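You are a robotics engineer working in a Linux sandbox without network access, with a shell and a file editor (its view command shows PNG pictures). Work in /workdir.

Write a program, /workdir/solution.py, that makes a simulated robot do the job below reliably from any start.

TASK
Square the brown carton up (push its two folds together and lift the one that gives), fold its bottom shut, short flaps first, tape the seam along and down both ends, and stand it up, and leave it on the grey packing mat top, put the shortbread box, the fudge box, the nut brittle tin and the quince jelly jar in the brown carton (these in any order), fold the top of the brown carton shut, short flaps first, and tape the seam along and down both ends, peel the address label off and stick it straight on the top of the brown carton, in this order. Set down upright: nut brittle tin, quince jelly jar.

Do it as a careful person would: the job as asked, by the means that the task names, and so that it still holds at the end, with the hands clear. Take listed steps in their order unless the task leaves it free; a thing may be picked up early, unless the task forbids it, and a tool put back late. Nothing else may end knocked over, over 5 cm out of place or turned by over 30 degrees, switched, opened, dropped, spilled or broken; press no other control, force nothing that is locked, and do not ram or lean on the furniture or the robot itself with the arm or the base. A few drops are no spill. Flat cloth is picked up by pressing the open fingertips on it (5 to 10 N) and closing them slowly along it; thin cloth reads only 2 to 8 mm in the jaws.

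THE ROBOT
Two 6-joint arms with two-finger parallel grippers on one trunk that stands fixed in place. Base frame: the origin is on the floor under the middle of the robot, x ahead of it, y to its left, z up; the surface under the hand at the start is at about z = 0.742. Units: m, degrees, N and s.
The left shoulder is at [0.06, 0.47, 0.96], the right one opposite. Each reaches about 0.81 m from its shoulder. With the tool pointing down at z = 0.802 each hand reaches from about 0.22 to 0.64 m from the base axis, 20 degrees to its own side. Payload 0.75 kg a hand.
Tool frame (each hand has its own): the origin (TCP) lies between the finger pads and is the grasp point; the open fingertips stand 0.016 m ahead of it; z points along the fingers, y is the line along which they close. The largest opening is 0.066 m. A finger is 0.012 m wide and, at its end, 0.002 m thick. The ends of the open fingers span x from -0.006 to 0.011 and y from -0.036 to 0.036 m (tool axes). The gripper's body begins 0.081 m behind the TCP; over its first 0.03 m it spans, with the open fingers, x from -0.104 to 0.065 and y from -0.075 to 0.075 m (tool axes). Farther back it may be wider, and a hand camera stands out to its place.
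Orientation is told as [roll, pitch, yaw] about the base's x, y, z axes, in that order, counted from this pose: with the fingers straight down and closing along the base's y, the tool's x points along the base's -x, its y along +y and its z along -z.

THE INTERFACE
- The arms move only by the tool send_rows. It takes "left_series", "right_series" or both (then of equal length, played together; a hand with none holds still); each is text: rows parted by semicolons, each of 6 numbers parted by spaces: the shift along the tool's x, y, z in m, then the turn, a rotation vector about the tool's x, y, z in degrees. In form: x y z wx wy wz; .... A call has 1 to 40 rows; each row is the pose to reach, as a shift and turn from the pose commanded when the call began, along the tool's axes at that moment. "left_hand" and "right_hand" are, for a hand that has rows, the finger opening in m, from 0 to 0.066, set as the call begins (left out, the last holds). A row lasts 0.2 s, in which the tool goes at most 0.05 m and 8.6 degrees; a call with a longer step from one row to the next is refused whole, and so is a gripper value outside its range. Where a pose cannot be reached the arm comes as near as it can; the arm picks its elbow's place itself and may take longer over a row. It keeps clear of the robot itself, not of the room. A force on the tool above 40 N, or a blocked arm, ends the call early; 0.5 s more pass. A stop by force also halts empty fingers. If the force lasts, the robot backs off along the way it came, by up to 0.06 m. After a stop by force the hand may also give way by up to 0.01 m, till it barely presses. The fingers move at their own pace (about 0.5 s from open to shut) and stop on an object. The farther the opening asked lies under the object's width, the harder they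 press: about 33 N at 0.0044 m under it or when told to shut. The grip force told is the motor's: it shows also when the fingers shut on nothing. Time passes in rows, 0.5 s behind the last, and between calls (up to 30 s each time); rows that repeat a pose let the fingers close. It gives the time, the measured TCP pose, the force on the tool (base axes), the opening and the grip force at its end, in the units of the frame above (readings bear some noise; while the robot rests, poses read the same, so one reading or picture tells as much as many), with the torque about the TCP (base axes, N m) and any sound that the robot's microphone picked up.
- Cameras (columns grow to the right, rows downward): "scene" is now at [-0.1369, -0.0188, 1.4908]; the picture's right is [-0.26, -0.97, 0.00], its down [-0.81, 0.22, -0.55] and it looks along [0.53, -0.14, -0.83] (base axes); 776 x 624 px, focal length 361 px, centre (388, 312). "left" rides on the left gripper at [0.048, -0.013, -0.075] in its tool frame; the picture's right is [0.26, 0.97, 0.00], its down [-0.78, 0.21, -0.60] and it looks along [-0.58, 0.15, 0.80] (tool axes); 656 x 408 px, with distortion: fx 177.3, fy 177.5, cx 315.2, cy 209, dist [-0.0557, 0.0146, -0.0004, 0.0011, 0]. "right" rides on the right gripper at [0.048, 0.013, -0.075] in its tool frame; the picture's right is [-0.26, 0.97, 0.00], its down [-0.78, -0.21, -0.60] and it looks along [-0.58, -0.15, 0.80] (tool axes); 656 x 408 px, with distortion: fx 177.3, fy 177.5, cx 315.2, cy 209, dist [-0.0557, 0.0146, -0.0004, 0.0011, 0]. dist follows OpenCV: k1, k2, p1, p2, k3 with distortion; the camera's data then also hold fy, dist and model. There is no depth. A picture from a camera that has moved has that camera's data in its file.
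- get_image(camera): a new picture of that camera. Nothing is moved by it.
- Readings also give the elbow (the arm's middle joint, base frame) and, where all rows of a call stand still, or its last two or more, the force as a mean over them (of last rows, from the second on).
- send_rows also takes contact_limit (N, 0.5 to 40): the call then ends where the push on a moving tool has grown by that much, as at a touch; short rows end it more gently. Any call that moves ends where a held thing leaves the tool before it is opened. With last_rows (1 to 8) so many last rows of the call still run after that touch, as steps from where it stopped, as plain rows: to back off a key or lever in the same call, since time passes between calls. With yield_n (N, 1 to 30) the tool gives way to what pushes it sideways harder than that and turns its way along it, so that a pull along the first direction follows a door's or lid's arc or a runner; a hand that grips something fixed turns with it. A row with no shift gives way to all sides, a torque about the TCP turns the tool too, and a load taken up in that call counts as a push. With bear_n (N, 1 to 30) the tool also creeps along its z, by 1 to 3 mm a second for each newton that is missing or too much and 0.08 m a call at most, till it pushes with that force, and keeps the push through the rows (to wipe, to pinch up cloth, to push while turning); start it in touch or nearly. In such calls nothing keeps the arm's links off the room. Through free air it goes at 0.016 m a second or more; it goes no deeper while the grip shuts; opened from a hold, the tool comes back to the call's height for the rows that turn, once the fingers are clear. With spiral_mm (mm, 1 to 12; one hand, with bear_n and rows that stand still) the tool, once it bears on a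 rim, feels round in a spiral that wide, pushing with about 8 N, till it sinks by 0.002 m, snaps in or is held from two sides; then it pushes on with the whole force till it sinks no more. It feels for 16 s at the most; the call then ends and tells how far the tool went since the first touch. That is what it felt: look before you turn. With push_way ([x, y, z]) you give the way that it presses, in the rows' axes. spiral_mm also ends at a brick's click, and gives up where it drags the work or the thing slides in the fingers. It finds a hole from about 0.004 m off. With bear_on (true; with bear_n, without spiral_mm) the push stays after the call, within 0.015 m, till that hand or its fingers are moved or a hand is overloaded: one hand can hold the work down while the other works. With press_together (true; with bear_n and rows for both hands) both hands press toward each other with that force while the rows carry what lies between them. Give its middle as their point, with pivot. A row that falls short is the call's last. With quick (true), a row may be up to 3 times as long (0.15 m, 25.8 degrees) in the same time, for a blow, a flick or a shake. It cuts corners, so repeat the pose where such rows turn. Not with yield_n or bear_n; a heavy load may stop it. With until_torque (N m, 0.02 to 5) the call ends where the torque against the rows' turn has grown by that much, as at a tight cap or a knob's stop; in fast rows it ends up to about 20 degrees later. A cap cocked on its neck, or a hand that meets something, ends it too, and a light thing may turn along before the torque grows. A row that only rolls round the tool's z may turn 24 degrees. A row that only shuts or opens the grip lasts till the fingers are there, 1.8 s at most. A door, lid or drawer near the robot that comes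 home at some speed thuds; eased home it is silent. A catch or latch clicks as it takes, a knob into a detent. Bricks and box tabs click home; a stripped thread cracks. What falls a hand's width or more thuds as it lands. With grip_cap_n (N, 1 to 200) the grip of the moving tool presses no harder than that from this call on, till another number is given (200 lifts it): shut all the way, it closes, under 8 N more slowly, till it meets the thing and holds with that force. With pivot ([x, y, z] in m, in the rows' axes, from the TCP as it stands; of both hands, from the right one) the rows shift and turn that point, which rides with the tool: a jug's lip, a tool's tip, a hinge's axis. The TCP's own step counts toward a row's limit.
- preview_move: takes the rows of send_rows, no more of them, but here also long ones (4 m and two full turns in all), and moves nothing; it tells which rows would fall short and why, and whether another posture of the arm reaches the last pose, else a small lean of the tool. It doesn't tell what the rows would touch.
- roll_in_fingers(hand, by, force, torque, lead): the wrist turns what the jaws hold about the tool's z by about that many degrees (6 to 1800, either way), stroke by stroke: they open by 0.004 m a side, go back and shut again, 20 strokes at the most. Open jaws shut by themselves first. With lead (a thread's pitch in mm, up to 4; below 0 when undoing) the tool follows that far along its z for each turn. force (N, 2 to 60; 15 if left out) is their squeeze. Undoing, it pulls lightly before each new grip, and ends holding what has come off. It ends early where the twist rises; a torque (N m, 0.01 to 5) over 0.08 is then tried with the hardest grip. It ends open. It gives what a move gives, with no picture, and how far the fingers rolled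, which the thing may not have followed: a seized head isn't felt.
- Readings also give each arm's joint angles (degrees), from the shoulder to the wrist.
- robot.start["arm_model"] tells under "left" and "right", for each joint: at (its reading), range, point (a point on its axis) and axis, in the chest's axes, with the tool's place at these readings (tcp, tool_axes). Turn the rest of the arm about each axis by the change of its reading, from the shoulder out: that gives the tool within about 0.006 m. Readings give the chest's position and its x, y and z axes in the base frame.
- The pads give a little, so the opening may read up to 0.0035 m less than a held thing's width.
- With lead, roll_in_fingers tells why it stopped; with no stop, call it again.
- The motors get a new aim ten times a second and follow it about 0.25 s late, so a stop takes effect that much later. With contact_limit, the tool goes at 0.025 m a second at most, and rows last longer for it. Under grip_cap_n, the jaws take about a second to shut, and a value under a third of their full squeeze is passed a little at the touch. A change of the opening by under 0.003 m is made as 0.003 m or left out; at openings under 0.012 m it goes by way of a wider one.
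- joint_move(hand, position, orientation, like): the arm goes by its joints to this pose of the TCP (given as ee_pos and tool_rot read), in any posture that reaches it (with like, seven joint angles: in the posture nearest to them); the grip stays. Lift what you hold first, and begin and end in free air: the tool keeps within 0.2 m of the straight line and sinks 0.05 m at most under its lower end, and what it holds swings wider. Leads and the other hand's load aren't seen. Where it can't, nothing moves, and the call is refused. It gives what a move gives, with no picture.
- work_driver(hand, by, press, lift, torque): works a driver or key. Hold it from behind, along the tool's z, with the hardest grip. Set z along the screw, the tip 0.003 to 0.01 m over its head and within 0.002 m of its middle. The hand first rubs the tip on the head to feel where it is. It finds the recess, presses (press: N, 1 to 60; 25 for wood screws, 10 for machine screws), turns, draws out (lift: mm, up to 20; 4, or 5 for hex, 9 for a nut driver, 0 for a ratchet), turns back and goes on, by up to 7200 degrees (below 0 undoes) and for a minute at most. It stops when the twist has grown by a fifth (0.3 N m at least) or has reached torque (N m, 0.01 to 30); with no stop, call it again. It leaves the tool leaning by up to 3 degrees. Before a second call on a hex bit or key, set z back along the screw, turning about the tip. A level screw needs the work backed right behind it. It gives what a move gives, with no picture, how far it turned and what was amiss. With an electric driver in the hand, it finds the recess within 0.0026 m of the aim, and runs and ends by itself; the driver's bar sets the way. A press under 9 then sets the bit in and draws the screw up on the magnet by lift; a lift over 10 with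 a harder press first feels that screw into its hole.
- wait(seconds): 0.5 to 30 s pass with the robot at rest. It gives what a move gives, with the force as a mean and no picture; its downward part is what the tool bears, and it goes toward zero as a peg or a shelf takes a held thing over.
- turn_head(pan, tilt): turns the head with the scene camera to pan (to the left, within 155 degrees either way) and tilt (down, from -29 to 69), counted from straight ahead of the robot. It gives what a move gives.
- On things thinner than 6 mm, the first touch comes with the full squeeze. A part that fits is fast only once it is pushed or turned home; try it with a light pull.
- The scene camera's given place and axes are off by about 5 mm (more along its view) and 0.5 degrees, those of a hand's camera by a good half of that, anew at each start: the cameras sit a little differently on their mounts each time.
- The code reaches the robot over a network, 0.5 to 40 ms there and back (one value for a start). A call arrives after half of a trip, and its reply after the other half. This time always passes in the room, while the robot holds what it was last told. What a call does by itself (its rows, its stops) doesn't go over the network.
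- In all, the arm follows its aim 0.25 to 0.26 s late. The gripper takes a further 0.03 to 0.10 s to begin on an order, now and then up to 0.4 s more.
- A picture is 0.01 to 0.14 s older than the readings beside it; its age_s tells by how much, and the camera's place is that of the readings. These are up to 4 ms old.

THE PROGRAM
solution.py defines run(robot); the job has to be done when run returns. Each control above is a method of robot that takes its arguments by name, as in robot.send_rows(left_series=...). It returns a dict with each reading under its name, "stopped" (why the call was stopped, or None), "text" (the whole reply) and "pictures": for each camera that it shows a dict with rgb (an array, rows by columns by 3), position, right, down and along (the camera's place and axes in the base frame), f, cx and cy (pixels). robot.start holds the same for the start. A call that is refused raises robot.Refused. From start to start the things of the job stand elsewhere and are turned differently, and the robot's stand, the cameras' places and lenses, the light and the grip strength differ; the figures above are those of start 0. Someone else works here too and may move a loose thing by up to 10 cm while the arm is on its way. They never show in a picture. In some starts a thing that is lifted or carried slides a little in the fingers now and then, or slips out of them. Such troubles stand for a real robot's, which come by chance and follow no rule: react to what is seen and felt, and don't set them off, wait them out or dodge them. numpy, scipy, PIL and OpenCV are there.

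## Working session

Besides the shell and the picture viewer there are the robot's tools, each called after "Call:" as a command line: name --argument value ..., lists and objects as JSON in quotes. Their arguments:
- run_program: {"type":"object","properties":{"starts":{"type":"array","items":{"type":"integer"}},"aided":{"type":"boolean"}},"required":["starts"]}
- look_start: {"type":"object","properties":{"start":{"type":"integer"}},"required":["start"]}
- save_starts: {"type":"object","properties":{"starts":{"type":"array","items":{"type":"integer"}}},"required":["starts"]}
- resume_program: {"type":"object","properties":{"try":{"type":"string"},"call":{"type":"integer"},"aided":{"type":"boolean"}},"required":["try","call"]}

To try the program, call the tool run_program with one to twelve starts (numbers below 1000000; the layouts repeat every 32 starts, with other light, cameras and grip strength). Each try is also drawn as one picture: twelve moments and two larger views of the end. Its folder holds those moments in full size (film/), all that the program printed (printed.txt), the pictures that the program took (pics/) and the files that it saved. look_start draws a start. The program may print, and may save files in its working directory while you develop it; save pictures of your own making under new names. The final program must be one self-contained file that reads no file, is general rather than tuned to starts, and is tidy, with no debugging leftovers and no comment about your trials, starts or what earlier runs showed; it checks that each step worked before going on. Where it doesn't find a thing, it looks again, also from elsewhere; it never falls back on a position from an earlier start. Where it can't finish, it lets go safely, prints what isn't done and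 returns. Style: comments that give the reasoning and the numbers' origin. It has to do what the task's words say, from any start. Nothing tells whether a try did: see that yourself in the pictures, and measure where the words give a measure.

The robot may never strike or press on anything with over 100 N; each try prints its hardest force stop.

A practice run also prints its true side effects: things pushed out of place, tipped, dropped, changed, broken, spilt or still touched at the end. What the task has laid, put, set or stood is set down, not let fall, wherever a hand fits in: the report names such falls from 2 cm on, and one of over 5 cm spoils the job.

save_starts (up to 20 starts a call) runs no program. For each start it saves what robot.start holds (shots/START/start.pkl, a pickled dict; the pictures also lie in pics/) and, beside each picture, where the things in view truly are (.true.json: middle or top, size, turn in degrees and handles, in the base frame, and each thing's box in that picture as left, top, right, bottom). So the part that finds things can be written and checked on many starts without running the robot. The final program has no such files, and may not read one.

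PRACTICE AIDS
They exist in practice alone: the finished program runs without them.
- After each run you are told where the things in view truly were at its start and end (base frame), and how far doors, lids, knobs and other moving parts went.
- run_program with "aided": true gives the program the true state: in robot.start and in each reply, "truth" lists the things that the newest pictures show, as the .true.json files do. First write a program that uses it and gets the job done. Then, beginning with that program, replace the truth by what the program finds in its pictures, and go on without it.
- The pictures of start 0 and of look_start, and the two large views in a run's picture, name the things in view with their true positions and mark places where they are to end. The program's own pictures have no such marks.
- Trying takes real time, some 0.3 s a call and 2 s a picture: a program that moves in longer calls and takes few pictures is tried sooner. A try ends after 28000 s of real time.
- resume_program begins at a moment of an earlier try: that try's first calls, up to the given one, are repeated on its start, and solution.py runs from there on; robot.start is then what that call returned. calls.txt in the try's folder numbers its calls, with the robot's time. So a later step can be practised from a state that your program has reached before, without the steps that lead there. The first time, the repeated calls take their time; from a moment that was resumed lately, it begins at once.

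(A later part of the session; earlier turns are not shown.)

```bash
cd /workdir && cat dev/job1.py dev/job2.py
```

```text
# ---------------------------------------------------------------- putting the carton up

PARK = {"left": (vec(0.30, 0.33, 1.08), aim(-30, 10)), "right": (vec(0.30, -0.42, 1.08), aim(10, 10))}


def raised(pose, by):
    return pose[0] + by * EZ, pose[1]


def backed(pose, by):
    return pose[0] - by * pose[1][:, 2], pose[1]


def park(b, *hands):
    for hand in hands:
        b.jump(hand, *PARK[hand], like=solve_joints(hand, *PARK[hand]))


def feel_mat(b, hand, point, R, tip):
    """The height at which this fingertip reads when it is on the mat beside `point`."""
    b.move(hand, put((*point[:2], MAT + 0.02), R, tip))
    b.move(hand, put((*point[:2], MAT + 0.004), R, tip), step=0.006)
    if not b.press(hand, -EZ, 0.03):
        raise Stuck("the %s hand does not find the mat" % hand)
    return b.where(hand, tip)[2]


def drag_flat(b, carton, target, obstacles):
    """Slide the flat carton to `target` under two fingertips: they hold better on it than it does on the mat."""
    plan = {}
    for hand, along in (("left", -0.13), ("right", 0.12)):
        def drag_the_carton(tilt, near):
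            spots = [pose.centre + pose.R @ vec(along, 0.004, near) for pose in (carton, target)]
            R = aim(heading(spots[0] - SHOULDER[hand]), tilt)
            start, end = (put(spot, R, fingertip()) for spot in spots)
            return [raised(start, 0.12), raised(start, 0.015), raised(start, -0.012), raised(end, -0.012), raised(end, 0.1)]
        option, q = choose(hand, drag_the_carton, product((15, 30, 42), (0.03, 0.08, -0.03)), obstacles)
        plan[hand] = drag_the_carton(*option)
        b.jump(hand, *plan[hand][0], like=q)
    b.move_both([{hand: plan[hand][1] for hand in HANDS}], {hand: 0.0 for hand in HANDS})
    for hand in HANDS:
        if not b.press(hand, -EZ, 0.04, 0.006):
            raise Stuck("the %s hand does not find the flat carton" % hand)
    show(b, 'pressed')
    b.move_both([{hand: (b.goal(hand)[0] + plan[hand][3][0] - plan[hand][2][0], None) for hand in HANDS}], step=0.008)
    show(b, 'dragged')
    b.move_both([{hand: plan[hand][4] for hand in HANDS}])
    return target


def open_flat(b, carton, obstacles):
    along, near = carton.R[:, 0], carton.R[:, 2]
    ahead = heading(-near)
    ledge = carton.corner(0) + PIN_AT * along + (HINGE[0] + FLAP) * near

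    def pin_the_ledge(turned, tilt):
        R = edgewise(ahead + turned, tilt, -1)
        return [put(ledge + 0.02 * near + 0.1 * EZ, R, lower_tip(R, 0))] + [
            put(ledge + d * near - 0.015 * EZ, R, lower_tip(R, 0)) for d in (0.02, -0.012)]

    pin, q = choose("left", pin_the_ledge, product((0, -10, -20), (41, 38, 35)), obstacles, 6)
    above, (_, RL), _ = pin_the_ledge(*pin)
    left_tip = lower_tip(RL, 0)

    def on_the_wall(angle, turned, floor=MAT, out=0.0):
        azimuth, tilt = ahead + turned + min(angle, 60) / 3, 45 + 0.6 * min(angle, 50)
        slope = max(angle, math.degrees(math.atan2(cos(tilt), sin(tilt) * sin(azimuth - ahead))))
        point = carton.corner(1) + 0.03 * near + along * (SHORT * cos(angle) - 0.025 * cos(slope) + BOARD * sin(angle) + out)
        point[2] = floor + max(0.003, SHORT * sin(angle) - 0.025 * sin(slope))
        R = edgewise(azimuth, tilt, 1)
        return put(point, R, lower_tip(R, 0.06))

    def lift_the_fold(turned):
        start = on_the_wall(0, turned, out=0.04)
        return [raised(start, 0.12), start] + [on_the_wall(angle, turned) for angle in range(0, 111, 10)]

    (turned,), q_right = choose("right", lift_the_fold, product((50, 40, 60)), obstacles, 4)
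    b.jump("right", *lift_the_fold(turned)[0], like=q_right)
    b.jump("left", *above, like=q)
    b.move_both([{}], {"left": 0.0, "right": 0.06})
    p, RR = on_the_wall(0, turned, out=0.04)
    floor = feel_mat(b, "right", p + RR @ lower_tip(RR, 0.06), RR, lower_tip(RR, 0.06))
    b.move("right", on_the_wall(0, turned, floor + 0.003, 0.04))
    mat = feel_mat(b, "left", ledge + 0.02 * near, RL, left_tip)
    height = 0.0075
    for attempt in range(4):
        b.move("left", put((*(ledge + 0.03 * near)[:2], mat + height), RL, left_tip), step=0.01)
        b.glide("left", -0.042 * near)
        log('mat', mat, floor, 'hover', b.where('left', left_tip)[2] - mat); show(b, 'nudged')
        b.move("left", put((*(ledge - 0.015 * near)[:2], mat - 0.01), RL, left_tip), step=0.005)
        level = b.where('left', left_tip)[2] - mat
        log('ledge', level); show(b, 'pin')
        if FAKE or 0.0015 < level < 0.006: break
        height += 0.002 if level < 0.0015 else -0.002
        b.shift("left", 0.035 * EZ)
        b.shift("left", 0.04 * near)
        carton = look(b, carton); along, near = carton.R[:, 0], carton.R[:, 2]
        ledge = carton.corner(0) + PIN_AT * along + (HINGE[0] + FLAP) * near
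    carton = look(b, carton)
    along, near = carton.R[:, 0], carton.R[:, 2]
    b.move("right", on_the_wall(0, turned, floor + 0.001, 0.04))
    b.move("right", on_the_wall(0, turned, floor + 0.001, 0.008), step=0.005); show(b, 'under')
    b.move("right", *[on_the_wall(angle, turned, floor) for angle in (10, 20, 30)], step=0.006); show(b, 'th30')
    if not FAKE and true_box().skew < 10: raise Stuck('no open')
    b.move("right", *[on_the_wall(angle, turned, floor) for angle in range(40, 111, 10)], step=0.012); show(b, 'th110')
    b.wait(5)
    b.move("right", *[on_the_wall(angle, turned, floor) for angle in range(100, 39, -10)], step=0.02)
    b.move_both([{"right": backed(b.goal("right"), 0.05), "left": raised(backed(b.goal("left"), 0.05), 0.01)}])
    b.move_both([{hand: raised(b.goal(hand), 0.12) for hand in HANDS}]); show(b, 'free')
    park(b, "left")
    return carton.but(skew=42.0, centre=carton.corner(0) + carton.R @ (LONG * EX + SHORT * flat(42)) / 2)


def turning(start, end, gap=0.008):
    """Poses of the carton from one rest to another, just clear of the mat in between."""
    poses = []
    for p, R in between((start.centre, start.R), (end.centre, end.R), 9):
        carton = end.but(centre=p, R=R)
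        poses.append(carton.but(centre=p + (MAT + gap - carton.lowest()) * EZ))
    return poses


def flap_grip(carton, i, swing, side, offset, bend=0.0):
    """Jaws on flap i, bent outward by `bend`; the fingers cross its edge `swing` off square."""
    hinge, way, normal = carton.flap(i, carton.flaps[i] - bend)
    edge = carton.wall(i)[1]
    return hinge + way * (FLAP - 0.02) + edge * offset, tool(edge * sin(swing) - way * cos(swing), normal, edge * side)


def carry_by_flap(b, carton, flaps, target, obstacles, offset=0.0, hand="right"):
    def carry_the_carton(i, swing, side):
        # The carton's weight bends the flap by 5 degrees.
        start, end = (flap_grip(pose, i, swing, side, offset) for pose in (carton, target))
        return ([raised(backed(start, 0.06), 0.04), backed(start, 0.06), start]
                + [flap_grip(pose, i, swing, side, offset, 5) for pose in turning(carton, target)]
                + [end, backed(end, 0.07)])

    options = [(i, swing, side) for swing, side, i in product((0, 15, -15, 25, -25, 35, -35), (1, -1), flaps)
               if carton(outline(*flap_grip(carton, i, swing, side, offset))).min() > 0.008]
    option, q = choose(hand, carry_the_carton, options, obstacles, 10)
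    route = carry_the_carton(*option)
    b.jump(hand, *route[0], like=q)
    b.move(hand, *route[1:3], jaws=0.05); show(b, 'astride')
    b.grip(hand, 0.0); show(b, 'grip')
    b.move(hand, *route[3:-2], step=0.02, swing=4); show(b, 'over')
    b.move(hand, route[-2], step=0.005); show(b, 'down')
    b.grip(hand, 0.04); show(b, 'let go')
    b.move(hand, route[-1]); show(b, 'away')
    return target


def push_folds(b, carton, hold):
    """Push the two sharp corners of the standing carton together, to the creases' stop at 135 degrees."""
    def at_corner(hand, skew, tilt, out=0.0):
        share = np.clip((skew - carton.skew) / (135 - carton.skew), 0, 1)
        shape = carton.but(skew=skew)
        i = 0 if hand == "left" else 2
        inward = shape.yaw + skew / 2 + 90 * i
        point = shape.corner(i) + flat(inward) * ((0.026 * cos(skew / 2) - BOARD) / sin(skew / 2) - out) + 0.02 * EZ
        return put(point, aim(inward - 12 * share, tilt), fingertip())

    skews = np.linspace(carton.skew, 138, 10)
    tilts = {}
    for hand in HANDS:
        def push_a_fold(tilt):
            start = at_corner(hand, carton.skew, tilt, 0.06)
            return [raised(start, 0.15), start] + [at_corner(hand, skew, tilt) for skew in skews]
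        (tilts[hand],), q = choose(hand, push_a_fold, product((60, 50, 70, 40)))
        b.jump(hand, *push_a_fold(tilts[hand])[0], like=q)

    def both(skew, out=0.0):
        return {hand: at_corner(hand, skew, tilts[hand], out) for hand in HANDS}

    b.move_both([both(carton.skew, 0.06)], {hand: 0.05 for hand in HANDS}); show(b, 'beside')
    b.move_both([both(skew) for skew in skews[:5]], step=0.008); show(b, 'mid')
    b.move_both([both(skew) for skew in skews[5:]], step=0.008); show(b, 'over')
    b.wait(hold); show(b, 'held')
    b.move_both([both(skew) for skew in skews[::-1]], step=0.012); show(b, 'eased')
    b.move_both([{hand: raised(b.goal(hand), 0.15) for hand in HANDS}]); show(b, 'free')
    return carton.but(skew=90.0)


def side_of(carton, flaps, hand):
    """Which of these flaps faces this hand's side."""
    return max(flaps, key=lambda i: carton.wall(i)[2] @ (EY if hand == "left" else -EY))


def on_flap(carton, i, angle, R, tip, out=0.0):
    """A fingertip on flap i at this angle; it slides toward the hinge so as not to go deep."""
    hinge, way, normal = carton.flap(i, angle)
    return put(hinge + way * np.interp(angle, (0, 90, 135), (0.055, 0.055, 0.04)) + normal * (0.005 + out), R, tip)


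def fold_short_flaps(b, carton, hold, over=140):
    angles = np.linspace(0, over, 11)
    plan, obstacles = {}, [carton.folded(135, 1, 3)]
    for hand in HANDS:
        i = side_of(carton, (1, 3), hand)

        def fold_a_short_flap(last, roll):
            def at(angle, out=0.0):
                R = aim(heading(-carton.wall(i)[2]), np.interp(angle, (0, 40, 120), (55, 55, last)), roll)
                return on_flap(carton, i, angle, R, fingertip(), out)
            return [raised(at(0, 0.04), 0.04), at(0, 0.03)] + [at(angle) for angle in angles] + [backed(at(over), 0.09)]
        option, q = choose(hand, fold_a_short_flap, ((30, 180),), obstacles, 8)
        plan[hand] = fold_a_short_flap(*option)
        obstacles = obstacles + [other_hand(*plan[hand][-2:])]
        b.jump(hand, *plan[hand][0], like=q)
    route = [dict(zip(HANDS, poses)) for poses in zip(plan["left"], plan["right"])]
    b.move_both(route[1:2], {hand: 0.055 for hand in HANDS}); show(b, 'beside')
    b.follow(route[2:-1] + route[-2:-1] * 2, step=0.008)
    snap(b, 'over')
    b.wait(hold); show(b, 'held')
    b.relax(*HANDS)
    b.move_both(route[-1:], step=0.02); show(b, 'free')
    return carton.folded(90, 1, 3)


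def fold_long_flaps(b, carton, hold=3):
    """Both hands fold a long flap each, face to face so that the carton stays put. They spring half back."""
    shut = carton.folded(90, 0, 1, 2, 3)
    plan, obstacles = {}, [shut]
    for hand in HANDS:
        i = side_of(carton, (0, 2), hand)

        def fold_a_long_flap(turned, tilt, roll):
            R = aim(heading(-carton.wall(i)[2]) + turned, tilt, roll)
            poses = [on_flap(carton, i, angle, R, fingertip()) for angle in np.linspace(0, 90, 7)]
            beside = on_flap(carton, i, 0, R, fingertip(), 0.025)
            return [raised(beside, 0.05), beside] + poses + [raised(backed(poses[-1], 0.07), 0.04)]
        option, q = choose(hand, fold_a_long_flap, product((0, 20, -20, 40, -40), (55, 45), (180, 0)), obstacles, 18)
        plan[hand] = fold_a_long_flap(*option)
        obstacles = obstacles + [other_hand(*plan[hand][-2:])]
        b.jump(hand, *plan[hand][0], like=q)
    route = [dict(zip(HANDS, poses)) for poses in zip(plan["left"], plan["right"])]
    b.move_both(route[1:2], {hand: 0.0 for hand in HANDS}); show(b, 'beside')
    b.follow(route[2:-1] + route[-2:-1], step=0.008)
    b.wait(hold); show(b, 'held')
    b.relax(*HANDS)
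    b.move_both(route[-1:], step=0.02); show(b, 'free')
    return carton.folded(55, 0, 2)


def lid(carton):
    """The middle of the shut end's outside, and the way along its seam toward the robot."""
    return carton.centre + (HINGE[0] + BOARD / 2) * EZ, carton.R[:, 0] * -np.sign(carton.R[0, 0])


def hold_shut(b, carton, at, high=0.05, give=0.003):
    """The left hand presses both long flaps down, a finger either side of the seam."""
    top, seam = lid(carton)

    def hold_both_flaps(turned, tilt, roll):
        R = aim(heading(seam) + 180 - turned, tilt, roll)
        return [put(top + at * seam + z * EZ, R, fingertip()) for z in (high + 0.04, *np.linspace(high, -give, 5))]

    option, q = choose("left", hold_both_flaps, product((35, 45), (50, 42, 35), (180, 0)), [carton.folded(90, 0, 1, 2, 3)], 8)
    route = hold_both_flaps(*option)
    b.jump("left", *route[0], like=q)
    b.move("left", route[1], jaws=0.066)
    b.settle("left"); show(b, 'above')
    b.follow([{"left": pose} for pose in route[2:] + route[-1:]], step=0.008)


def crease(b, hand, carton, i, hold=3):
    """Squeeze a half-folded short flap against the inside of its wall, so that it springs back to level."""
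    hinge, along, out = carton.flap(i)[0], *carton.wall(i)[1:]

    def crease_a_flap(lean, side):
        R = tool(along * side * sin(lean) - EZ * cos(lean), out, along * side)
        point = hinge - 0.008 * out + along * side * (0.015 + 0.001 * lean)
        return [put(point + height * EZ, R, fingertip()) for height in (0.1, 0.045, 0.02, 0, -0.015, -0.03, -0.03)]

    option, q = choose(hand, crease_a_flap, product((10, 20, 28), (1, -1)), [carton.folded(150, 1, 3)], 8)
    route = crease_a_flap(*option)
    b.jump(hand, *route[0], like=q)
    b.move(hand, route[1], jaws=0.06); show(b, 'above')
    b.follow([{hand: pose} for pose in route[2:]], 0.02, step=0.008)
    for w in (0.04, 0.03, 0.02, 0.012, 0.0):
        b.grip(hand, w); show(b, 'w'); log(b.now[hand + '_finger_force'])
    b.wait(hold)
    b.relax(hand)
    b.grip(hand, 0.05); show(b, 'open')
    b.move(hand, route[0]); show(b, 'free')


# ---------------------------------------------------------------- the tape gun
# The gun's frame: origin in the roll's middle, x toward the roller, z along the roll's axle.

ROLLER, ROLLER_RADIUS = vec(0.110, -0.058, 0), 0.0125
GUN_GRIP = vec(-0.088, -0.027, -0.006)


GUN_HOLD = (GUN_GRIP, aim(0, -17, 180))  # the tool in the gun's frame


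def gun_pose(roller, travel, rake):
    """The gun with its roller's middle at `roller` and its handle raised by `rake` from the way of travel."""
    x, y = -travel * cos(rake) - EZ * sin(rake), EZ * cos(rake) - travel * sin(rake)
    return put(roller, np.column_stack([x, y, np.cross(x, y)]), ROLLER)


def grip_handle(b, roll, yaw, reverse):
    p, R = roll + rz(yaw) @ GUN_GRIP, aim(yaw, 0, reverse)
    b.jump("right", p + 0.12 * EZ, R, like=solve_joints("right", p, R))
    b.move("right", (p + 0.06 * EZ, R), jaws=0.045)
    b.settle("right")
    b.move("right", (p, R), step=0.015)
    b.grip("right", 0.0); show(b, 'grip')


def turn_gun(b, roll, yaw, to):
    grip_handle(b, roll, yaw, 0)
    b.move("right", *[(roll + rz(a) @ GUN_GRIP, aim(a, 0)) for a in np.linspace(yaw, to, 5)], step=0.01)
    b.grip("right", 0.045)
    b.shift("right", 0.1 * EZ); show(b, 'turned')


def take_gun(b, roll, yaw):
    to = heading(roll + rz(yaw) @ GUN_GRIP - SHOULDER["right"]) + 24
    if to > yaw:
        turn_gun(b, roll, yaw, to)
        yaw = to
    grip_handle(b, roll, yaw, 180)
    b.move("right", *[(b.goal("right")[0] + (0.2 * sin(a) * EZ + 0.1 * (1 - cos(a)) * flat(yaw)), None) for a in range(15, 91, 15)], step=0.02)
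    b.shift("right", 0.08 * EZ); show(b, 'up')
    for q in ((-25, 10, 70, 0, 90, 80), (-25, 10, 85, 0, 40, 0), (-25, 10, 90, 0, -15, 0), (-25, 10, 90, 0, -85, 0), (-10, 10, 90, 0, -35, 0)):
        b.by_joints("right", vec(*q))


def lay_gun(b, roll, yaw):
    for q in ((-15, 10, 90, 0, -15, 0), (-25, 10, 85, 0, 40, 0), (-25, 10, 70, 0, 90, 80)):
        b.by_joints("right", vec(*q))
    p, R = roll + rz(yaw) @ GUN_GRIP, aim(yaw, 0, 180)
    route = [(p + 0.2 * sin(a) * EZ + 0.1 * (1 - cos(a)) * flat(yaw), R) for a in range(75, -1, -15)]
    b.jump("right", route[0][0] + 0.06 * EZ, R, like=solve_joints("right", p, R)); show(b, 'hanging')
    b.move("right", *route, step=0.015); show(b, 'down')
    b.grip("right", 0.045)
    b.shift("right", 0.1 * EZ); show(b, 'laid')
```

```bash
cd /workdir && cat dev/job3.py dev/e11.py dev/e15.py dev/e17.py dev/e18.py dev/e20.py
```

```text
# ---------------------------------------------------------------- turning the carton over

def tumble(b, carton, end, obstacles):
    """Clamp the long walls between both hands' fingertips and roll the carton a quarter turn away from the robot."""
    across = carton.wall(side_of(carton, (0, 2), "left"))[2]
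    near = np.cross(EZ, across)
    way = [(pose.centre, pose.R) for pose in (carton, *turning(carton, end, 0.012), end)]
    plan = {}
    for hand, out in (("left", across), ("right", -across)):
        # Fingertips hold on a wall only while they lie about level, so they lean 12 degrees at most.
        def roll_the_carton(lean, phase, roll):
            side = EZ * cos(phase) + near * sin(phase)
            R = tool(-out * cos(lean) - side * sin(lean), np.cross(out, side), out) @ rz(roll)
            middle = carton.centre + 0.005 * EZ + 0.02 * near + out * (SHORT / 2 + BOARD)
            beside, on = (relative(way[0], put(middle + out * gap, R, fingertip())) for gap in (0.02, 0.001))
            return ([raised(placed(way[0], beside), 0.13), placed(way[0], beside)]
                    + [pushing(placed(frame, on), -8 * frame[1] @ carton.R.T @ out) for frame in way]
                    + [placed(way[-1], beside), raised(placed(way[-1], beside), 0.13)])

        option, q = choose(hand, roll_the_carton, product((12, 4), (45, 65, 25, 90), (0, 180)), obstacles)
        plan[hand] = roll_the_carton(*option), q
    for hand, (route, q) in plan.items():
        b.jump(hand, *route[0], like=q)
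    route = [dict(zip(HANDS, poses)) for poses in zip(plan["left"][0], plan["right"][0])]
    b.move_both(route[1:2], {hand: 0.04 for hand in HANDS})
    b.settle(*HANDS); show(b, 'beside')
    b.move_both([{hand: pose[:2] for hand, pose in route[2].items()}, route[2]], step=0.006); show(b, 'clamped')
    b.move_both(route[3:7], step=0.012, swing=4); show(b, 'half')
    b.move_both(route[7:-3], step=0.012, swing=4); show(b, 'over')
    b.move_both(route[-3:-2], step=0.004); show(b, 'down')
    b.move_both(route[-2:-1], step=0.008)
    b.move_both(route[-1:]); show(b, 'free')
    return end


def steer(b, carton, target, obstacles):
    """Slide the squared carton to `target`, caged at two opposite corners between the open fingers."""
    way = [(pose.centre, pose.R) for pose in (carton, target)]
    first = max(range(4), key=lambda i: unit(carton.corner(i) - carton.centre) @ flat(105))
    plan = {}
    for hand, i in (("left", first), ("right", first + 2)):
        inward, diagonal = carton.yaw + 45 + 90 * i, unit(carton.centre - carton.corner(i))

        def steer_the_carton(tilt, turned):
            R = aim(inward + turned, tilt)
            beside, on = (relative(way[0], put(carton.corner(i) + depth * flat(inward) + 0.01 * EZ, R, fingertip()))
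                          for depth in (-0.015, 0.02))
            return ([raised(placed(way[0], beside), 0.14), placed(way[0], beside), placed(way[0], on)]
                    + [pushing(placed(frame, on), 4 * frame[1] @ carton.R.T @ diagonal) for frame in way]
                    + [placed(way[1], beside), raised(placed(way[1], beside), 0.14)])

        option, q = choose(hand, steer_the_carton, product((50, 60, 40, 70), (0, 10, -10)), [carton, target, *obstacles])
        plan[hand] = steer_the_carton(*option), q
    for hand, (route, q) in plan.items():
        b.jump(hand, *route[0], like=q)
    route = [dict(zip(HANDS, poses)) for poses in zip(plan["left"][0], plan["right"][0])]
    b.move_both(route[1:2], {hand: 0.05 for hand in HANDS}); show(b, 'beside')
    b.move_both(route[2:4], step=0.007, swing=2); show(b, 'caged')
    b.move_both(route[4:-2], step=0.007, swing=2); show(b, 'steered')
    b.move_both(route[-2:-1], step=0.01)
    b.move_both(route[-1:]); show(b, 'free')
    return target


def tipped(carton, x, y, yaw):
    """The carton after a quarter turn away from the robot, its length having pointed along `yaw`."""
    across = carton.wall(side_of(carton, (0, 2), "left"))[2]
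    return carton.but(centre=(x, y, 0), R=rz(yaw + 90 - heading(across)) @ turn(90 * across) @ carton.R).grounded()


def spread(b, carton, flaps, obstacles, to=-98):
    """Bend two facing flaps outward, both at once so that the light carton does not tip."""
    plan = {}
    for hand in HANDS:
        i = side_of(carton, flaps, hand)

        def spread_a_flap(tilt, turned, roll):
            R = aim(heading(carton.flap(i)[0] - SHOULDER[hand]) + turned, tilt, roll)

            def at(angle, gap=0.0):
                hinge, way, normal = carton.flap(i, angle)
                lever = np.interp(-angle, (0, 45, 90), (0.064, 0.05, 0.044))
                pose = put(hinge + way * lever - normal * (0.005 + gap), R, fingertip())
                return pushing(pose, 0 * EZ if gap else -normal * FLAP_SPRING[i % 2] * angle / lever)
            return ([raised(at(0, 0.02), 0.06), at(0, 0.02)] + [at(angle) for angle in np.linspace(0, to, 7)]
                    + [at(angle, 0.005) for angle in (-70, -45)] + [raised(at(-45, 0.005), 0.1)])
        others = [other_hand(*[pose[:2] for pose in plan["left"][1:3]])] if plan else []
        option, q = choose(hand, spread_a_flap, product((15, 25, 35), (0, 40, -40), (0, 180, 90, -90)), [carton.folded(to, *flaps), *obstacles, *others])
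        plan[hand] = spread_a_flap(*option)
        b.jump(hand, *plan[hand][0], like=q)
    route = [dict(zip(HANDS, poses)) for poses in zip(plan["left"], plan["right"])]
    b.move_both(route[1:2], {hand: 0.0 for hand in HANDS})
    b.settle(*HANDS); show(b, 'inside')
    for w in route[2:-3]:
        b.move_both([w], step=0.008); show(b, 'out')
    b.wait(1)
    b.move_both(route[-3:], step=0.015); show(b, 'free')
    return carton.folded(0.7 * (to + 22), *flaps)


FLAP_SPRING = (0.007, 0.005)  # N m a degree, long and short flaps


look = true_carton
PIN_AT = 0.11
def run(robot):
    b = setup(robot); m = TRUTH['grey packing mat top']['top']
    park(b, *HANDS)
    if not FAKE: b.picture('scene')
    posts = [(*TRUTH[k]['centre'][:2], 0.04, 0.80) for k in ('nut brittle tin', 'fudge box')] + [(m[0] + 0.05, m[1] - 0.29, 0.055, 0.80)]
    try:
        c = lying(m[0], m[1], -90, 2)
        if FAKE:
            i = TRUTH['brown carton inside']; c = lying(*(vec(*i['top']) + rz(i['yaw']) @ vec(0.075, 0.045, 0))[:2], i['yaw'], 2)
        c = look(b, c); show(b, 'flat')
        c = drag_flat(b, c, lying(0.50, m[1] + 0.0, -100 if m[1] > -0.2 else -112, 2), posts); park(b, *HANDS); c = look(b, c); show(b, 'A')
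        c = look(b, open_flat(b, c, posts)); show(b, 'B')
        c = carry_by_flap(b, c, 2, on_end(0.42, min(m[1] + 0.02, -0.08), -100, 50), posts, 0.03); park(b, 'right'); c = look(b, c); show(b, 'C')
        c = push_folds(b, c, 5); park(b, *HANDS); c = look(b, c); show(b, 'D')
        c = fold_short_flaps(b, c, 3); park(b, *HANDS); c = look(b, c); show(b, 'E'); snap(b, 'E')
    except Stuck as e: log('STUCK', e)


look = true_carton
def run(robot):
    b = setup(robot, False, 167); m = (0.46, -0.16); posts = true_posts(m)
    park(b, *HANDS)
    try:
        c = look(b, on_end(0.428, -0.145, -26, 87).folded(100, 1, 3)); show(b, 'F')
        c = fold_long_flaps(b, c); park(b, *HANDS); snap(b, 'G'); c = look(b, c); show(b, 'G'); b.mem['c'] = c; mark(b, 'G')
        g = TRUTH['red tape gun']; take_gun(b, vec(*g['centre']) + rz(g['yaw']) @ vec(0.0305, 0.009, 0), g['yaw']); mark(b, 'gun')
        hold_shut(b, c, 0.06); snap(b, 'held'); snap(b, 'held_l', 'left')
        c = look(b, c); top, t = lid(c); hold = [GUN_HOLD]
        def at(s, z, rake): return placed(gun_pose(top + s * t + z * EZ, t, rake), hold[0])
        def measure(name=None):
            tool_now = b.pose('right'); g = true_gun(b, placed(tool_now, relative(hold[0], (np.zeros(3), np.eye(3)))), name); hold[0] = relative(g, tool_now)
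            r = g[0] + g[1] @ ROLLER - top; show(b, 'roller s%.4f side%.4f z%.4f rake %.0f' % (r @ t, r @ np.cross(EZ, t), r[2], math.degrees(math.atan2(-g[1][2, 0], -g[1][:, 0] @ t))))
        e = 0.114 + ROLLER_RADIUS
        def tape(): return [at(-e - 0.04, 0.04, 100), at(-e - 0.02, -0.05, 105), at(-e, -0.05, 105), at(-e, 0, 105), at(-0.114, 0.012, 85), at(-0.08, 0.012, 60), at(0.114, 0.012, 40), at(e, 0, 25), at(e, -0.05, 25)]
        _, q = choose('right', tape, [()], [c.folded(90, 0, 1, 2, 3)])
        b.jump('right', *tape()[0], like=q); b.move('right', tape()[0]); b.settle('right'); measure()
        b.move('right', tape()[1]); b.settle('right'); measure(); b.move('right', tape()[1]); b.settle('right'); measure('t0')
        b.mem.update(c=c, hold=hold[0]); mark(b, 'ready')
        for k, w in enumerate([(-e - 0.004, -0.05, 105), (-e + 0.008, -0.05, 105), (-e + 0.015, -0.05, 105)] + [(-e + 0.015, z, 105) for z in (-0.04, -0.03, -0.02, -0.01)] + [(-e + 0.012, 0, 105), (-0.112, 0.003, 100), (-0.10, 0.002, 95), (-0.085, 0.002, 90), (-0.07, 0.002, 85), (-0.055, 0.002, 80), (-0.04, 0.002, 75), (-0.02, 0.002, 75)]):
            b.move('right', at(*w), step=0.006, swing=3); measure('u%d' % k if k in (2, 8, 11, 14) else None)
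        b.mem.update(c=c, hold=hold[0]); mark(b, 'mid')
    except Stuck as e: log('STUCK', e)


look = true_carton
def run(robot):
    b = setup(robot, False); c = b.mem['c']; hold = [b.mem['hold']]; top, t = lid(c); e = 0.114 + ROLLER_RADIUS; left = np.cross(t, EZ)
    V = 0 if FAKE else int(os.getcwd().split('/')[-1][:3]) % 2; D, LEAN = ((0.0, 5), (0.012, 0))[V]; log('variant', D, LEAN)
    def at(s, z, rake, n=0):
        p, R = gun_pose(top + s * t + z * EZ, t, rake)
        # lean: the roller's plate end lifts off the surface whose normal is n degrees from up toward t
        way = t * cos(n) - EZ * sin(n); normal = EZ * cos(n) + t * sin(n); k = np.sign(np.cross(way, -R[:, 2]) @ normal)
        return placed(put(top + s * t + z * EZ, turn(k * LEAN * way) @ R, ROLLER), hold[0])
    def measure(name=None):
        tool_now = b.pose('right'); g = true_gun(b, placed(tool_now, relative(hold[0], (np.zeros(3), np.eye(3)))), name); hold[0] = relative(g, tool_now)
        r = g[0] + g[1] @ ROLLER - top; log('#%d s%.3f y%.3f z%.4f rake %.0f lean %.1f skew %.1f' % (b.robot.n, r @ t, r @ left, r[2], math.degrees(math.atan2(-g[1][2, 0], -g[1][:, 0] @ t)), math.degrees(g[1][2, 2]), math.degrees(g[1][:, 2] @ t)), (1000 * b.lag('right')).round(), b.force('right').round(), '' if FAKE else true_box().centre.round(3))
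    def go(*ws):
        for w in ws: b.move('right', at(*w), step=0.006, swing=3); measure()
    try:
        b.shift('left', -0.008 * EZ)
        go((-e - 0.01, -0.055, 118, -90), *[(-e + 0.018 + D, z, 118, -90) for z in (-0.055, -0.035, -0.01)], (-e + 0.012, 0.008, 112, -60), (-0.112, 0.016, 75, -20))
        go(*[(s, 0.002 - D, 62) for s in (-0.108, -0.08, -0.055, -0.03)])
        b.relax('left'); b.move('left', raised(b.goal('left'), 0.03), step=0.01); b.shift('left', 0.09 * left + 0.03 * EZ)
        go((0.0, 0.002 - D, 55), (0.035, 0.002 - D, 48), (0.07, 0.002 - D, 40), (0.10, 0.002 - D, 35))
        R = aim(heading(t) + 180 - 60, 55, 180); route = [put(top + y * left + z * EZ, R, fingertip()) for y, z in ((0.09, 0.05), (0.055, 0.02), (0.055, -0.022))]
        b.move('left', *route[:2], jaws=0.0); b.move('left', route[2], step=0.005); show(b, 'pressed')
        go((0.112, 0.002 - D, 30), (e - 0.008, -0.003, 22, 45), *[(e - 0.02 - D, z, 20, 90) for z in (-0.012, -0.035, -0.06)])
        b.move('right', at(e + 0.01, -0.055, 30), at(e + 0.04, 0.0, 45), at(e + 0.05, 0.07, 45)); b.shift('right', -0.12 * left)
        snap(b, 'off')
    except Stuck as e: log('STUCK', e)


look = true_carton
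def run(robot):
    b = setup(robot, False, 341); m = (0.46, -0.16); posts = true_posts(m); inject(b)
    try:
        if FAKE: park(b, *HANDS)
        c = look(b, on_end(0.424, -0.152, -33, 89).folded(90, 0, 1, 2, 3)); show(b, 'H')
        c = steer(b, c, c.but(centre=(0.42, -0.13, c.centre[2]), R=rz(-15)), posts); park(b, *HANDS); c = look(b, c); show(b, 'S'); mark(b, 'S')
        e = tumble(b, c, tipped(c, 0.43, -0.13, -10), posts); park(b, *HANDS); snap(b, 'I1'); c = look(b, e); show(b, 'I1'); b.mem['c'] = c; mark(b, 'I1')
        if np.linalg.norm(turn_between(c.R, e.R)) > 25: raise Stuck('I1')
        c = flipped(c); t = on_end(0.44, -0.14, -20, legs=0); t = max((t, half_turned(t)), key=lambda k: np.trace(k.R.T @ c.R))
        e = carry_by_flap(b, c, [i for i in range(4) if c.wall(i)[2][2] > -0.5], t, posts); park(b, 'right'); snap(b, 'I2'); c = look(b, e); show(b, 'I2'); b.mem['c'] = c; mark(b, 'I2')
        if c.R[2, 2] < 0.9 or c.flaps[0] > 45: raise Stuck('I2')
        c = spread(b, c, (1, 3), posts); park(b, *HANDS); snap(b, 'J1'); c = look(b, c); show(b, 'J1')
        c = spread(b, c, (0, 2), posts); park(b, *HANDS); snap(b, 'J2'); c = look(b, c); show(b, 'J2'); b.mem['c'] = c; mark(b, 'J')
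    except Stuck as e: log('STUCK', e)


look = true_carton
def run(robot):
    b = setup(robot, False); m = (0.46, -0.16); posts = true_posts(m)
    try:
        c = look(b, b.mem['c']); show(b, 'I2')
        c = spread(b, c, (1, 3), posts); park(b, *HANDS); c = look(b, c); show(b, 'J1')
        c = spread(b, c, (0, 2), posts); park(b, *HANDS); snap(b, 'J2'); c = look(b, c); show(b, 'J2'); b.mem['c'] = c; mark(b, 'J')
    except Stuck as e: log('STUCK', e)
```

```bash
cd /workdir && cat dev/see.py; cat dev/e19.py; cat tmp/S.py tmp/s1.py tmp/t2.py tmp/t3.py; ls runs/056_start4
```

```text
# ---------------------------------------------------------------- pictures

def blur(image, sigma):
    return cv2.GaussianBlur(image, (0, 0), sigma)


def sample(image, pixels):
    """Values between the pixels; 0 beyond the picture."""
    where = np.float32(pixels).reshape(-1, 1, 2)
    parts = [cv2.remap(image, where[i:i + 30000], None, cv2.INTER_LINEAR) for i in range(0, len(where), 30000)]
    return np.concatenate(parts).reshape(pixels.shape[:-1] + image.shape[2:])


def climb(score, start, steps, finest):
    """Pattern search for the highest score; the steps halve down to `finest` of their first size."""
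    best, at, size = score(start), vec(*start), 1.0
    while size >= finest:
        before = best
        for step in np.diag(steps)[np.nonzero(steps)] * size:
            for way in (step, -step):
                tried = best
                while (value := score(at + way)) > best:
                    best, at = value, at + way
                if best > tried:
                    break
        if best == before:
            size /= 2
    return best, at


class View:
    """A picture freed of its lens's distortion, with its camera's pose."""

    def __init__(self, picture):
        self.focal, self.middle = vec(picture["f"], picture.get("fy", picture["f"])), vec(picture["cx"], picture["cy"]) - 0.5
        axes = np.column_stack([picture["right"], picture["down"], picture["along"]])
        self.pose = self.told = vec(*picture["position"]), Rotation.from_matrix(axes).as_matrix()
        rgb = picture["rgb"]
        if picture.get("dist") is not None:
            rgb = cv2.undistort(rgb, np.vstack([np.column_stack([np.diag(self.focal), self.middle]), EZ]), vec(*picture["dist"]))
        self.rgb = np.float32(rgb)
        self.free = np.ones(rgb.shape[:2], np.float32)  # 0 where the robot is in the way

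    def project(self, points, pose=None):
        p, R = pose or self.pose
        local = (points - p) @ R
        return self.middle + self.focal * local[..., :2] / np.maximum(local[..., 2:], 0.005)

    def onto(self, pixels, height):
        """Where the rays of these pixels meet a level plane."""
        rays = np.insert((pixels - self.middle) / self.focal, 2, 1.0, axis=-1) @ self.pose[1].T
        return self.pose[0] + rays * (height - self.pose[0][2]) / np.minimum(rays[..., 2:], -0.01)

    def normals(self, points, along, pose=None):
        """Pixels of points on lines, and the lines' right-hand normals in the picture."""
        pixels = self.project(points, pose)
        run = self.project(points + 0.001 * along, pose) - pixels
        return pixels, run[..., ::-1] * (-1, 1) / (np.linalg.norm(run, axis=-1, keepdims=True) + 1e-9)

    def hide(self, solids, margin):
        """Mark what lies behind these convex solids."""
        covered = np.zeros(self.free.shape, np.uint8)
        for points in solids:
            cv2.fillConvexPoly(covered, cv2.convexHull(np.int32(self.project(points).clip(-9999, 9999))), 1)
        self.free[cv2.dilate(covered, np.ones((2 * margin + 1,) * 2, np.uint8)) > 0] = 0


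class Stencil:
    """Evidence for a thing (-1 to 1 for each pixel) in a window around `point`, at twice the picture's size."""

    def __init__(self, view, evidence, point, radius):
        self.view = view
        half = int(radius * view.focal[0] / np.linalg.norm(point - view.pose[0]) * 2)
        self.origin = view.project(point) - half / 2
        grid = np.float32(self.origin + np.dstack(np.meshgrid(np.arange(2 * half), np.arange(2 * half))) / 2)
        self.evidence = cv2.remap(np.float32(evidence * view.free), grid, None, cv2.INTER_LINEAR)

    def mask(self, solids):
        mask = np.zeros(self.evidence.shape, np.uint8)
        for points in solids:
            hull = cv2.convexHull(np.float32((self.view.project(points) - self.origin) * 2))
            cv2.fillConvexPoly(mask, np.int32(hull * 16), 1, cv2.LINE_8, 4)
        return mask

    def cover(self, solids):
        """The evidence inside the outline of these convex solids, in pixels."""
        mask = self.mask(solids)
        return cv2.mean(self.evidence, mask)[0] * cv2.countNonZero(mask) / 4

    def match(self, solids):
        """How well outline and evidence agree: their overlap as a share of their union."""
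        inside = self.mask(solids) > 0
        seen, refuted = self.evidence > 0.2, self.evidence < -0.2
        return (inside & seen).sum() / max(1, seen.sum() + (inside & refuted).sum())


def finger_solids(pose, opening):
    """Both fingers as wedges, cut off ahead of the hand's camera, and grown by 2 mm."""
    wedge = np.array([(x, y, z) for z, xs, ys in ((0.018, (-0.008, 0.013), (-0.002, 0.006)), (-0.06, (-0.026, 0.048), (-0.002, 0.034)))
                      for x in xs for y in ys]) + (0, opening / 2, 0)
    return [pose[0] + (wedge * (1, side, 1)) @ pose[1].T for side in (1, -1)]


def arm_solids(hand, pose, q, opening):
    """Fingers, rail, camera with bracket, wrist and forearm, each roughly convex."""
    elbow, wrist = links(hand, q)[:2]
    root, parts = pose[0] - 0.11 * pose[1][:, 2], outline(*pose)
    rail = np.vstack([parts[:28], pose[0] + CUBE * (0.03, 0.065, 0.01) @ pose[1].T - 0.068 * pose[1][:, 2]])
    return (finger_solids(pose, opening) + [rail, np.vstack([parts[28:], parts[28:] - 0.03 * pose[1][:, 2]])]
            + [np.vstack([a + 0.035 * CUBE, b + 0.03 * CUBE]) for a, b in ((wrist, root), (wrist, elbow))])


# ---------------------------------------------------------------- the mat as a yardstick
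# The joints read up to 3 degrees off, which puts a fingertip 2 cm from where it is read. But these
# errors stay the same for a whole job, so pictures of the mat's edges from a few postures give them away.

MAT_HALF = vec(0.15, 0.21)


def mat_edges(x, y, yaw):
    """Points along the mat's edges, anticlockwise, and the edges' directions."""
    corners = np.array([(-1, -1), (1, -1), (1, 1), (-1, 1), (-1, -1)]) * MAT_HALF
    points = np.vstack([np.linspace(a, b, 32)[1:-1] for a, b in zip(corners, corners[1:])])
    along = np.repeat([EX, EY, -EX, -EY], 30, axis=0)
    return vec(x, y, MAT) + np.insert(points, 2, 0.0, axis=1) @ rz(yaw).T, along @ rz(yaw).T


def warmth(view, sigma):
    """Log of red over blue: wood and card are 0.75 warmer than the mat in any light."""
    smooth = np.log(blur(view.rgb, sigma) + 8)
    return smooth[..., 0] - smooth[..., 2]


def edge_score(view, warm, pixels, normals):
    rise = sample(warm, pixels + 3 * normals) - sample(warm, pixels - 3 * normals)
    return (rise.clip(-0.1, 0.5) * sample(view.free, pixels + 3 * normals) * sample(view.free, pixels - 3 * normals)).sum(axis=-1)


def trace_mat(view, edges, pose, reach):
    """Which edge points are seen, and the pixel and normal of each, within `reach` of where they are expected."""
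    pixels, normals = view.normals(*edges, pose)
    offsets = np.arange(-reach - 2, reach + 2.1, 0.5)
    line = pixels[:, None] + offsets[:, None] * normals[:, None]
    level, warm, free = (sample(image, line) for image in (blur(view.rgb[..., 0] - view.rgb[..., 2], 0.7), warmth(view, 0.7), view.free))
    rise = (level[:, 6:-2] - level[:, 2:-6]) * (warm[:, 8:] - warm[:, :-8] > 0.25) * (free[:, 8:] * free[:, :-8] > 0.99)
    peak = (rise * np.exp(-(offsets[4:-4] / reach) ** 2 / 2)).argmax(axis=1).clip(1, rise.shape[1] - 2)
    before, top, after = (rise[np.arange(len(peak)), peak + i] for i in (-1, 0, 1))
    seen = (before > 0) & (after > 0) & (top >= before) & (top > after)
    offset = offsets[4 + peak] + 0.25 * (after - before) / np.maximum(2 * top - before - after, 1e-6)
    return np.nonzero(seen)[0], (pixels + offset[:, None] * normals)[seen], normals[seen]


def misfit(view, points, pose, trace):
    return ((view.project(points[trace[0]], pose) - trace[1]) * trace[2]).sum(axis=1)


def register(view, edges):
    """Trace the mat's edges in a view whose pose may be off by 8 degrees; None if they are not clear."""
    warm = warmth(view, 2.5)
    turns = [vec(0, 0, 0, *w) for w in product(range(-8, 9, 2), range(-8, 9, 2), range(-6, 7, 3))]
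    by = max(turns, key=lambda by: edge_score(view, warm, *view.normals(*edges, nudged(view.pose, by))) - 0.2 * np.linalg.norm(by))
    for reach in (9, 6, 4, 3):
        trace = trace_mat(view, edges, nudged(view.pose, by), reach)
        if len(trace[0]) < 25:
            return None
        fit = least_squares(lambda by: np.r_[misfit(view, edges[0], nudged(view.pose, by), trace), by[:3] / 0.02, by[3:] / 6],
                            by, loss="cauchy", f_scale=reach / 6, x_scale=[0.003] * 3 + [1] * 3)
        by = fit.x
    good = np.abs(fit.fun[:-6]) < 0.7
    plausible = np.linalg.norm(by[:3]) < 0.04 and np.linalg.norm(by[3:]) < 10
    return [part[good] for part in trace] if plausible and good.sum() >= 25 else None


def find_mat(view):
    """The mat's middle and turn, from a search over all of the table that both arms reach."""
    warm = warmth(view, 2.0)
    shifts = np.array([(x, y, 0) for x in np.arange(0.3, 0.66, 0.008) for y in np.arange(-0.45, 0.2, 0.008)])
    found = []
    for yaw in (-8, -4, 0, 4, 8):
        points, along = mat_edges(0, 0, yaw)
        scores = edge_score(view, warm, *view.normals(points + shifts[:, None], along))
        found.append((scores.max(), *shifts[scores.argmax(), :2], yaw))
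    return climb(lambda at: edge_score(view, warm, *view.normals(*mat_edges(*at))), max(found)[1:], (0.004, 0.004, 2), 0.1)[1]


def adjust(mat, scene, shots):
    """Fit the mat's place, the scene camera's error and each arm's errors to all traces at once.

    `scene` is (view, trace) and `shots` lists (hand, joints, view, trace). Each arm has its nine
    errors and six for its camera's mount. The spreads are those given for this robot.
    """
    arm_spread = [1.5] * 6 + [0.003] * 3 + [0.003] * 3 + [0.3] * 3
    spread = vec(0.05, 0.05, 5, 0.005, 0.005, 0.008, 0.5, 0.5, 0.5, *arm_spread, *arm_spread)
    arms = {hand: Arm(hand) for hand in HANDS}

    def misfits(x):
        points, errors = mat_edges(*mat + x[:3])[0], dict(zip(HANDS, x[9:].reshape(2, 15)))
        for hand in HANDS:
            arms[hand].error = errors[hand][:9]
        return [misfit(scene[0], points, nudged(scene[0].told, x[3:9]), scene[1])] + [
            misfit(view, points, nudged(arms[hand].truly(view.told, q), errors[hand][9:]), trace) for hand, q, view, trace in shots]

    while True:
        # Neighbouring edge points err alike, so they count as good to 0.6 pixels though they scatter by 0.15.
        x = spread * least_squares(lambda u: np.r_[np.concatenate(misfits(u * spread)) / 0.6, u], np.zeros(len(spread)), method="lm").x
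        errors = [np.sqrt(np.mean(part ** 2)) for part in misfits(x)[1:]]
        note("adjust", np.round(errors, 2))
        if not shots or max(errors) < 0.6:
            return mat + x[:3], x[3:9], dict(zip(HANDS, x[9:].reshape(2, 15))), shots
        shots = [shot for shot, error in zip(shots, errors) if error < max(errors)]


def run(robot):
    b = setup(robot); m = vec(*TRUTH['grey packing mat top']['top'])
    park(b, *HANDS); snap(b, 'scene')
    rng = np.random.default_rng(1); CAM = {'left': vec(-0.58, 0.15, 0.80), 'right': vec(-0.58, -0.15, 0.80)}
    for hand in HANDS:
        b.grip(hand, 0.066); poses = []
        while len(poses) < 22:
            p = vec(rng.uniform(0.28, 0.55), m[1] + rng.uniform(-0.25, 0.35), rng.uniform(0.90, 1.05))
            R = aim(heading(p - SHOULDER[hand]) + rng.uniform(-70, 70), rng.uniform(0, 75), rng.uniform(-180, 180))
            cam = p + R @ vec(0.048, 0, -0.075)
            if unit(m - cam) @ (R @ CAM[hand]) < cos(35): continue
            room, q = rate_route(hand, [(p, R)], [lambda P: P[:, 2] - 0.86, lambda P: m[0] + 0.22 - P[:, 0]])
            if room > 8 and abs(q[4]) > 12: poses.append((p, R, q))
        k = 0
        while poses:
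            p, R, q = poses.pop(int(np.argmin([np.abs(x[2] - b.arm[hand].q).max() for x in poses])))
            try: b.jump(hand, p, R, like=q)
            except Stuck as e: log(e); continue
            b.wait(0.5); snap(b, '%s%02d' % (hand, k), hand)
            if k % 4 == 0: snap(b, 's_%s%02d' % (hand, k))
            k += 1
        park(b, hand)
import sys, pickle, glob, json, time
for f in ('base','carton','see'): exec(open('/workdir/dev/%s.py'%f).read())
np.set_printoptions(precision=2, suppress=True, linewidth=200)
def note(*a): pass
def load(f): return pickle.load(open(f,'rb'))
def shot(n):
    S=load(f'/workdir/shots/{n}/start.pkl'); f=glob.glob(f'/workdir/shots/{n}/pics/*scene*.true.json')[0]
    return S,{t['name']:t for t in json.load(open(f))['things']}
def read_pose(now,h): return vec(*now[h+'_ee_pos']),from_rpy(now[h+'_tool_rot'])
def joints(now,h): return np.delete(now[h+'_joint angles'],2)
def scene_view(pic,now):
    v=View(pic)
    for h in HANDS: v.hide(arm_solids(h,read_pose(now,h),joints(now,h),now[h+'_opening']),2)
    return v
exec(open('/workdir/tmp/S.py').read())
E=[]; t=time.time()
for n in range(32):
    S,T=shot(n); v=scene_view(S['pictures']['scene'],S); m=find_mat(v); tr=register(v,mat_edges(*m)); E.append((*(1000*(m[:2]-T['grey packing mat top']['top'][:2])),m[2],len(tr[0]) if tr else 0))
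    if n==9: cv2.imwrite('/workdir/tmp/a.png',(v.rgb*(0.5+0.5*v.free[...,None]))[...,::-1])
E=np.array(E); print(np.abs(E).max(0),E.min(0),(time.time()-t)/32)
for run in sorted(glob.glob('/workdir/runs/043_*')):
    pic,T,now=load(run+'/scene.pkl'); v=scene_view(pic,now); m=find_mat(v); sc=(v,register(v,mat_edges(*m))); shots=[]
    for h in HANDS:
        for f in sorted(glob.glob(run+'/%s??.pkl'%h)):
            pic,_,now=load(f); w=View(pic); w.hide(finger_solids(read_pose(now,h),0.066),3); w.free[-30:]=0; tr=register(w,mat_edges(*m))
            if tr: shots.append((h,joints(now,h),w,tr))
    cv2.imwrite('/workdir/tmp/b.png',(w.rgb*(0.5+0.5*w.free[...,None]))[...,::-1])
    for sub in (shots,shots[::3],shots[1::3],shots[2::3]):
        t=time.time(); mat,cam,err,kept=adjust(m,sc,sub); print(run[-7:],len(sub),len(kept),'%.1fs'%(time.time()-t),(mat[:2]-T['grey packing mat top']['top'][:2])*1000,mat[2].round(2),*[np.r_[e[:6],e[6:9]*1000].round(1) for e in err.values()])
        if sub is shots: pickle.dump((mat,cam,err),open(run+'/cal.pkl','wb'))
import sys; sys.argv=['x']
for f in ('base','carton','job1','job2','job3'): exec(open('/workdir/dev/%s.py'%f).read())
np.set_printoptions(precision=2, suppress=True, linewidth=200)
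R_=[]
def note(*a):
    if a[0]=='choose': R_.append('%s%.0f%s'%(a[1][0],a[3][0],a[3][1]))
def show(*a): pass
class B:
    def __getattr__(s,n): return lambda *a,**k: None
exec(open('/workdir/tmp/t2.py').read())
goods=lambda y0:(lambda P: outside(y0-P[:,1],P[:,2]-0.805))
for x,y in ((0.42,-0.08),(0.42,-0.16),(0.44,-0.16)):
  for yaw in (-35,-25,-15,-5):
    c=on_end(x,y,yaw).folded(90,0,1,2,3); R_.clear()
    try:
        e=tipped(c,x,y,-5); tumble(B(),c,e,[goods(y+0.10)])
        f=e.but(R=e.R@rx(180),flaps=[0]*4+[90]*4)
        for ty in (-25,):
            t=on_end(0.44,y-0.03,ty,legs=0); t=max((t,t.but(R=t.R@rz(180))),key=lambda k:np.trace(k.R.T@f.R))
            carry_by_flap(B(),f,[i for i in range(4) if f.wall(i)[2][2]>-0.5],t,[goods(y+0.10)])
    except Stuck as ex: pass
    print(x,y,yaw,R_)
J2.pkl
J2.png
calls.txt
film
film.png
log.txt
mark_J.pkl
pics
printed.txt
solution.py
state.pkl
```

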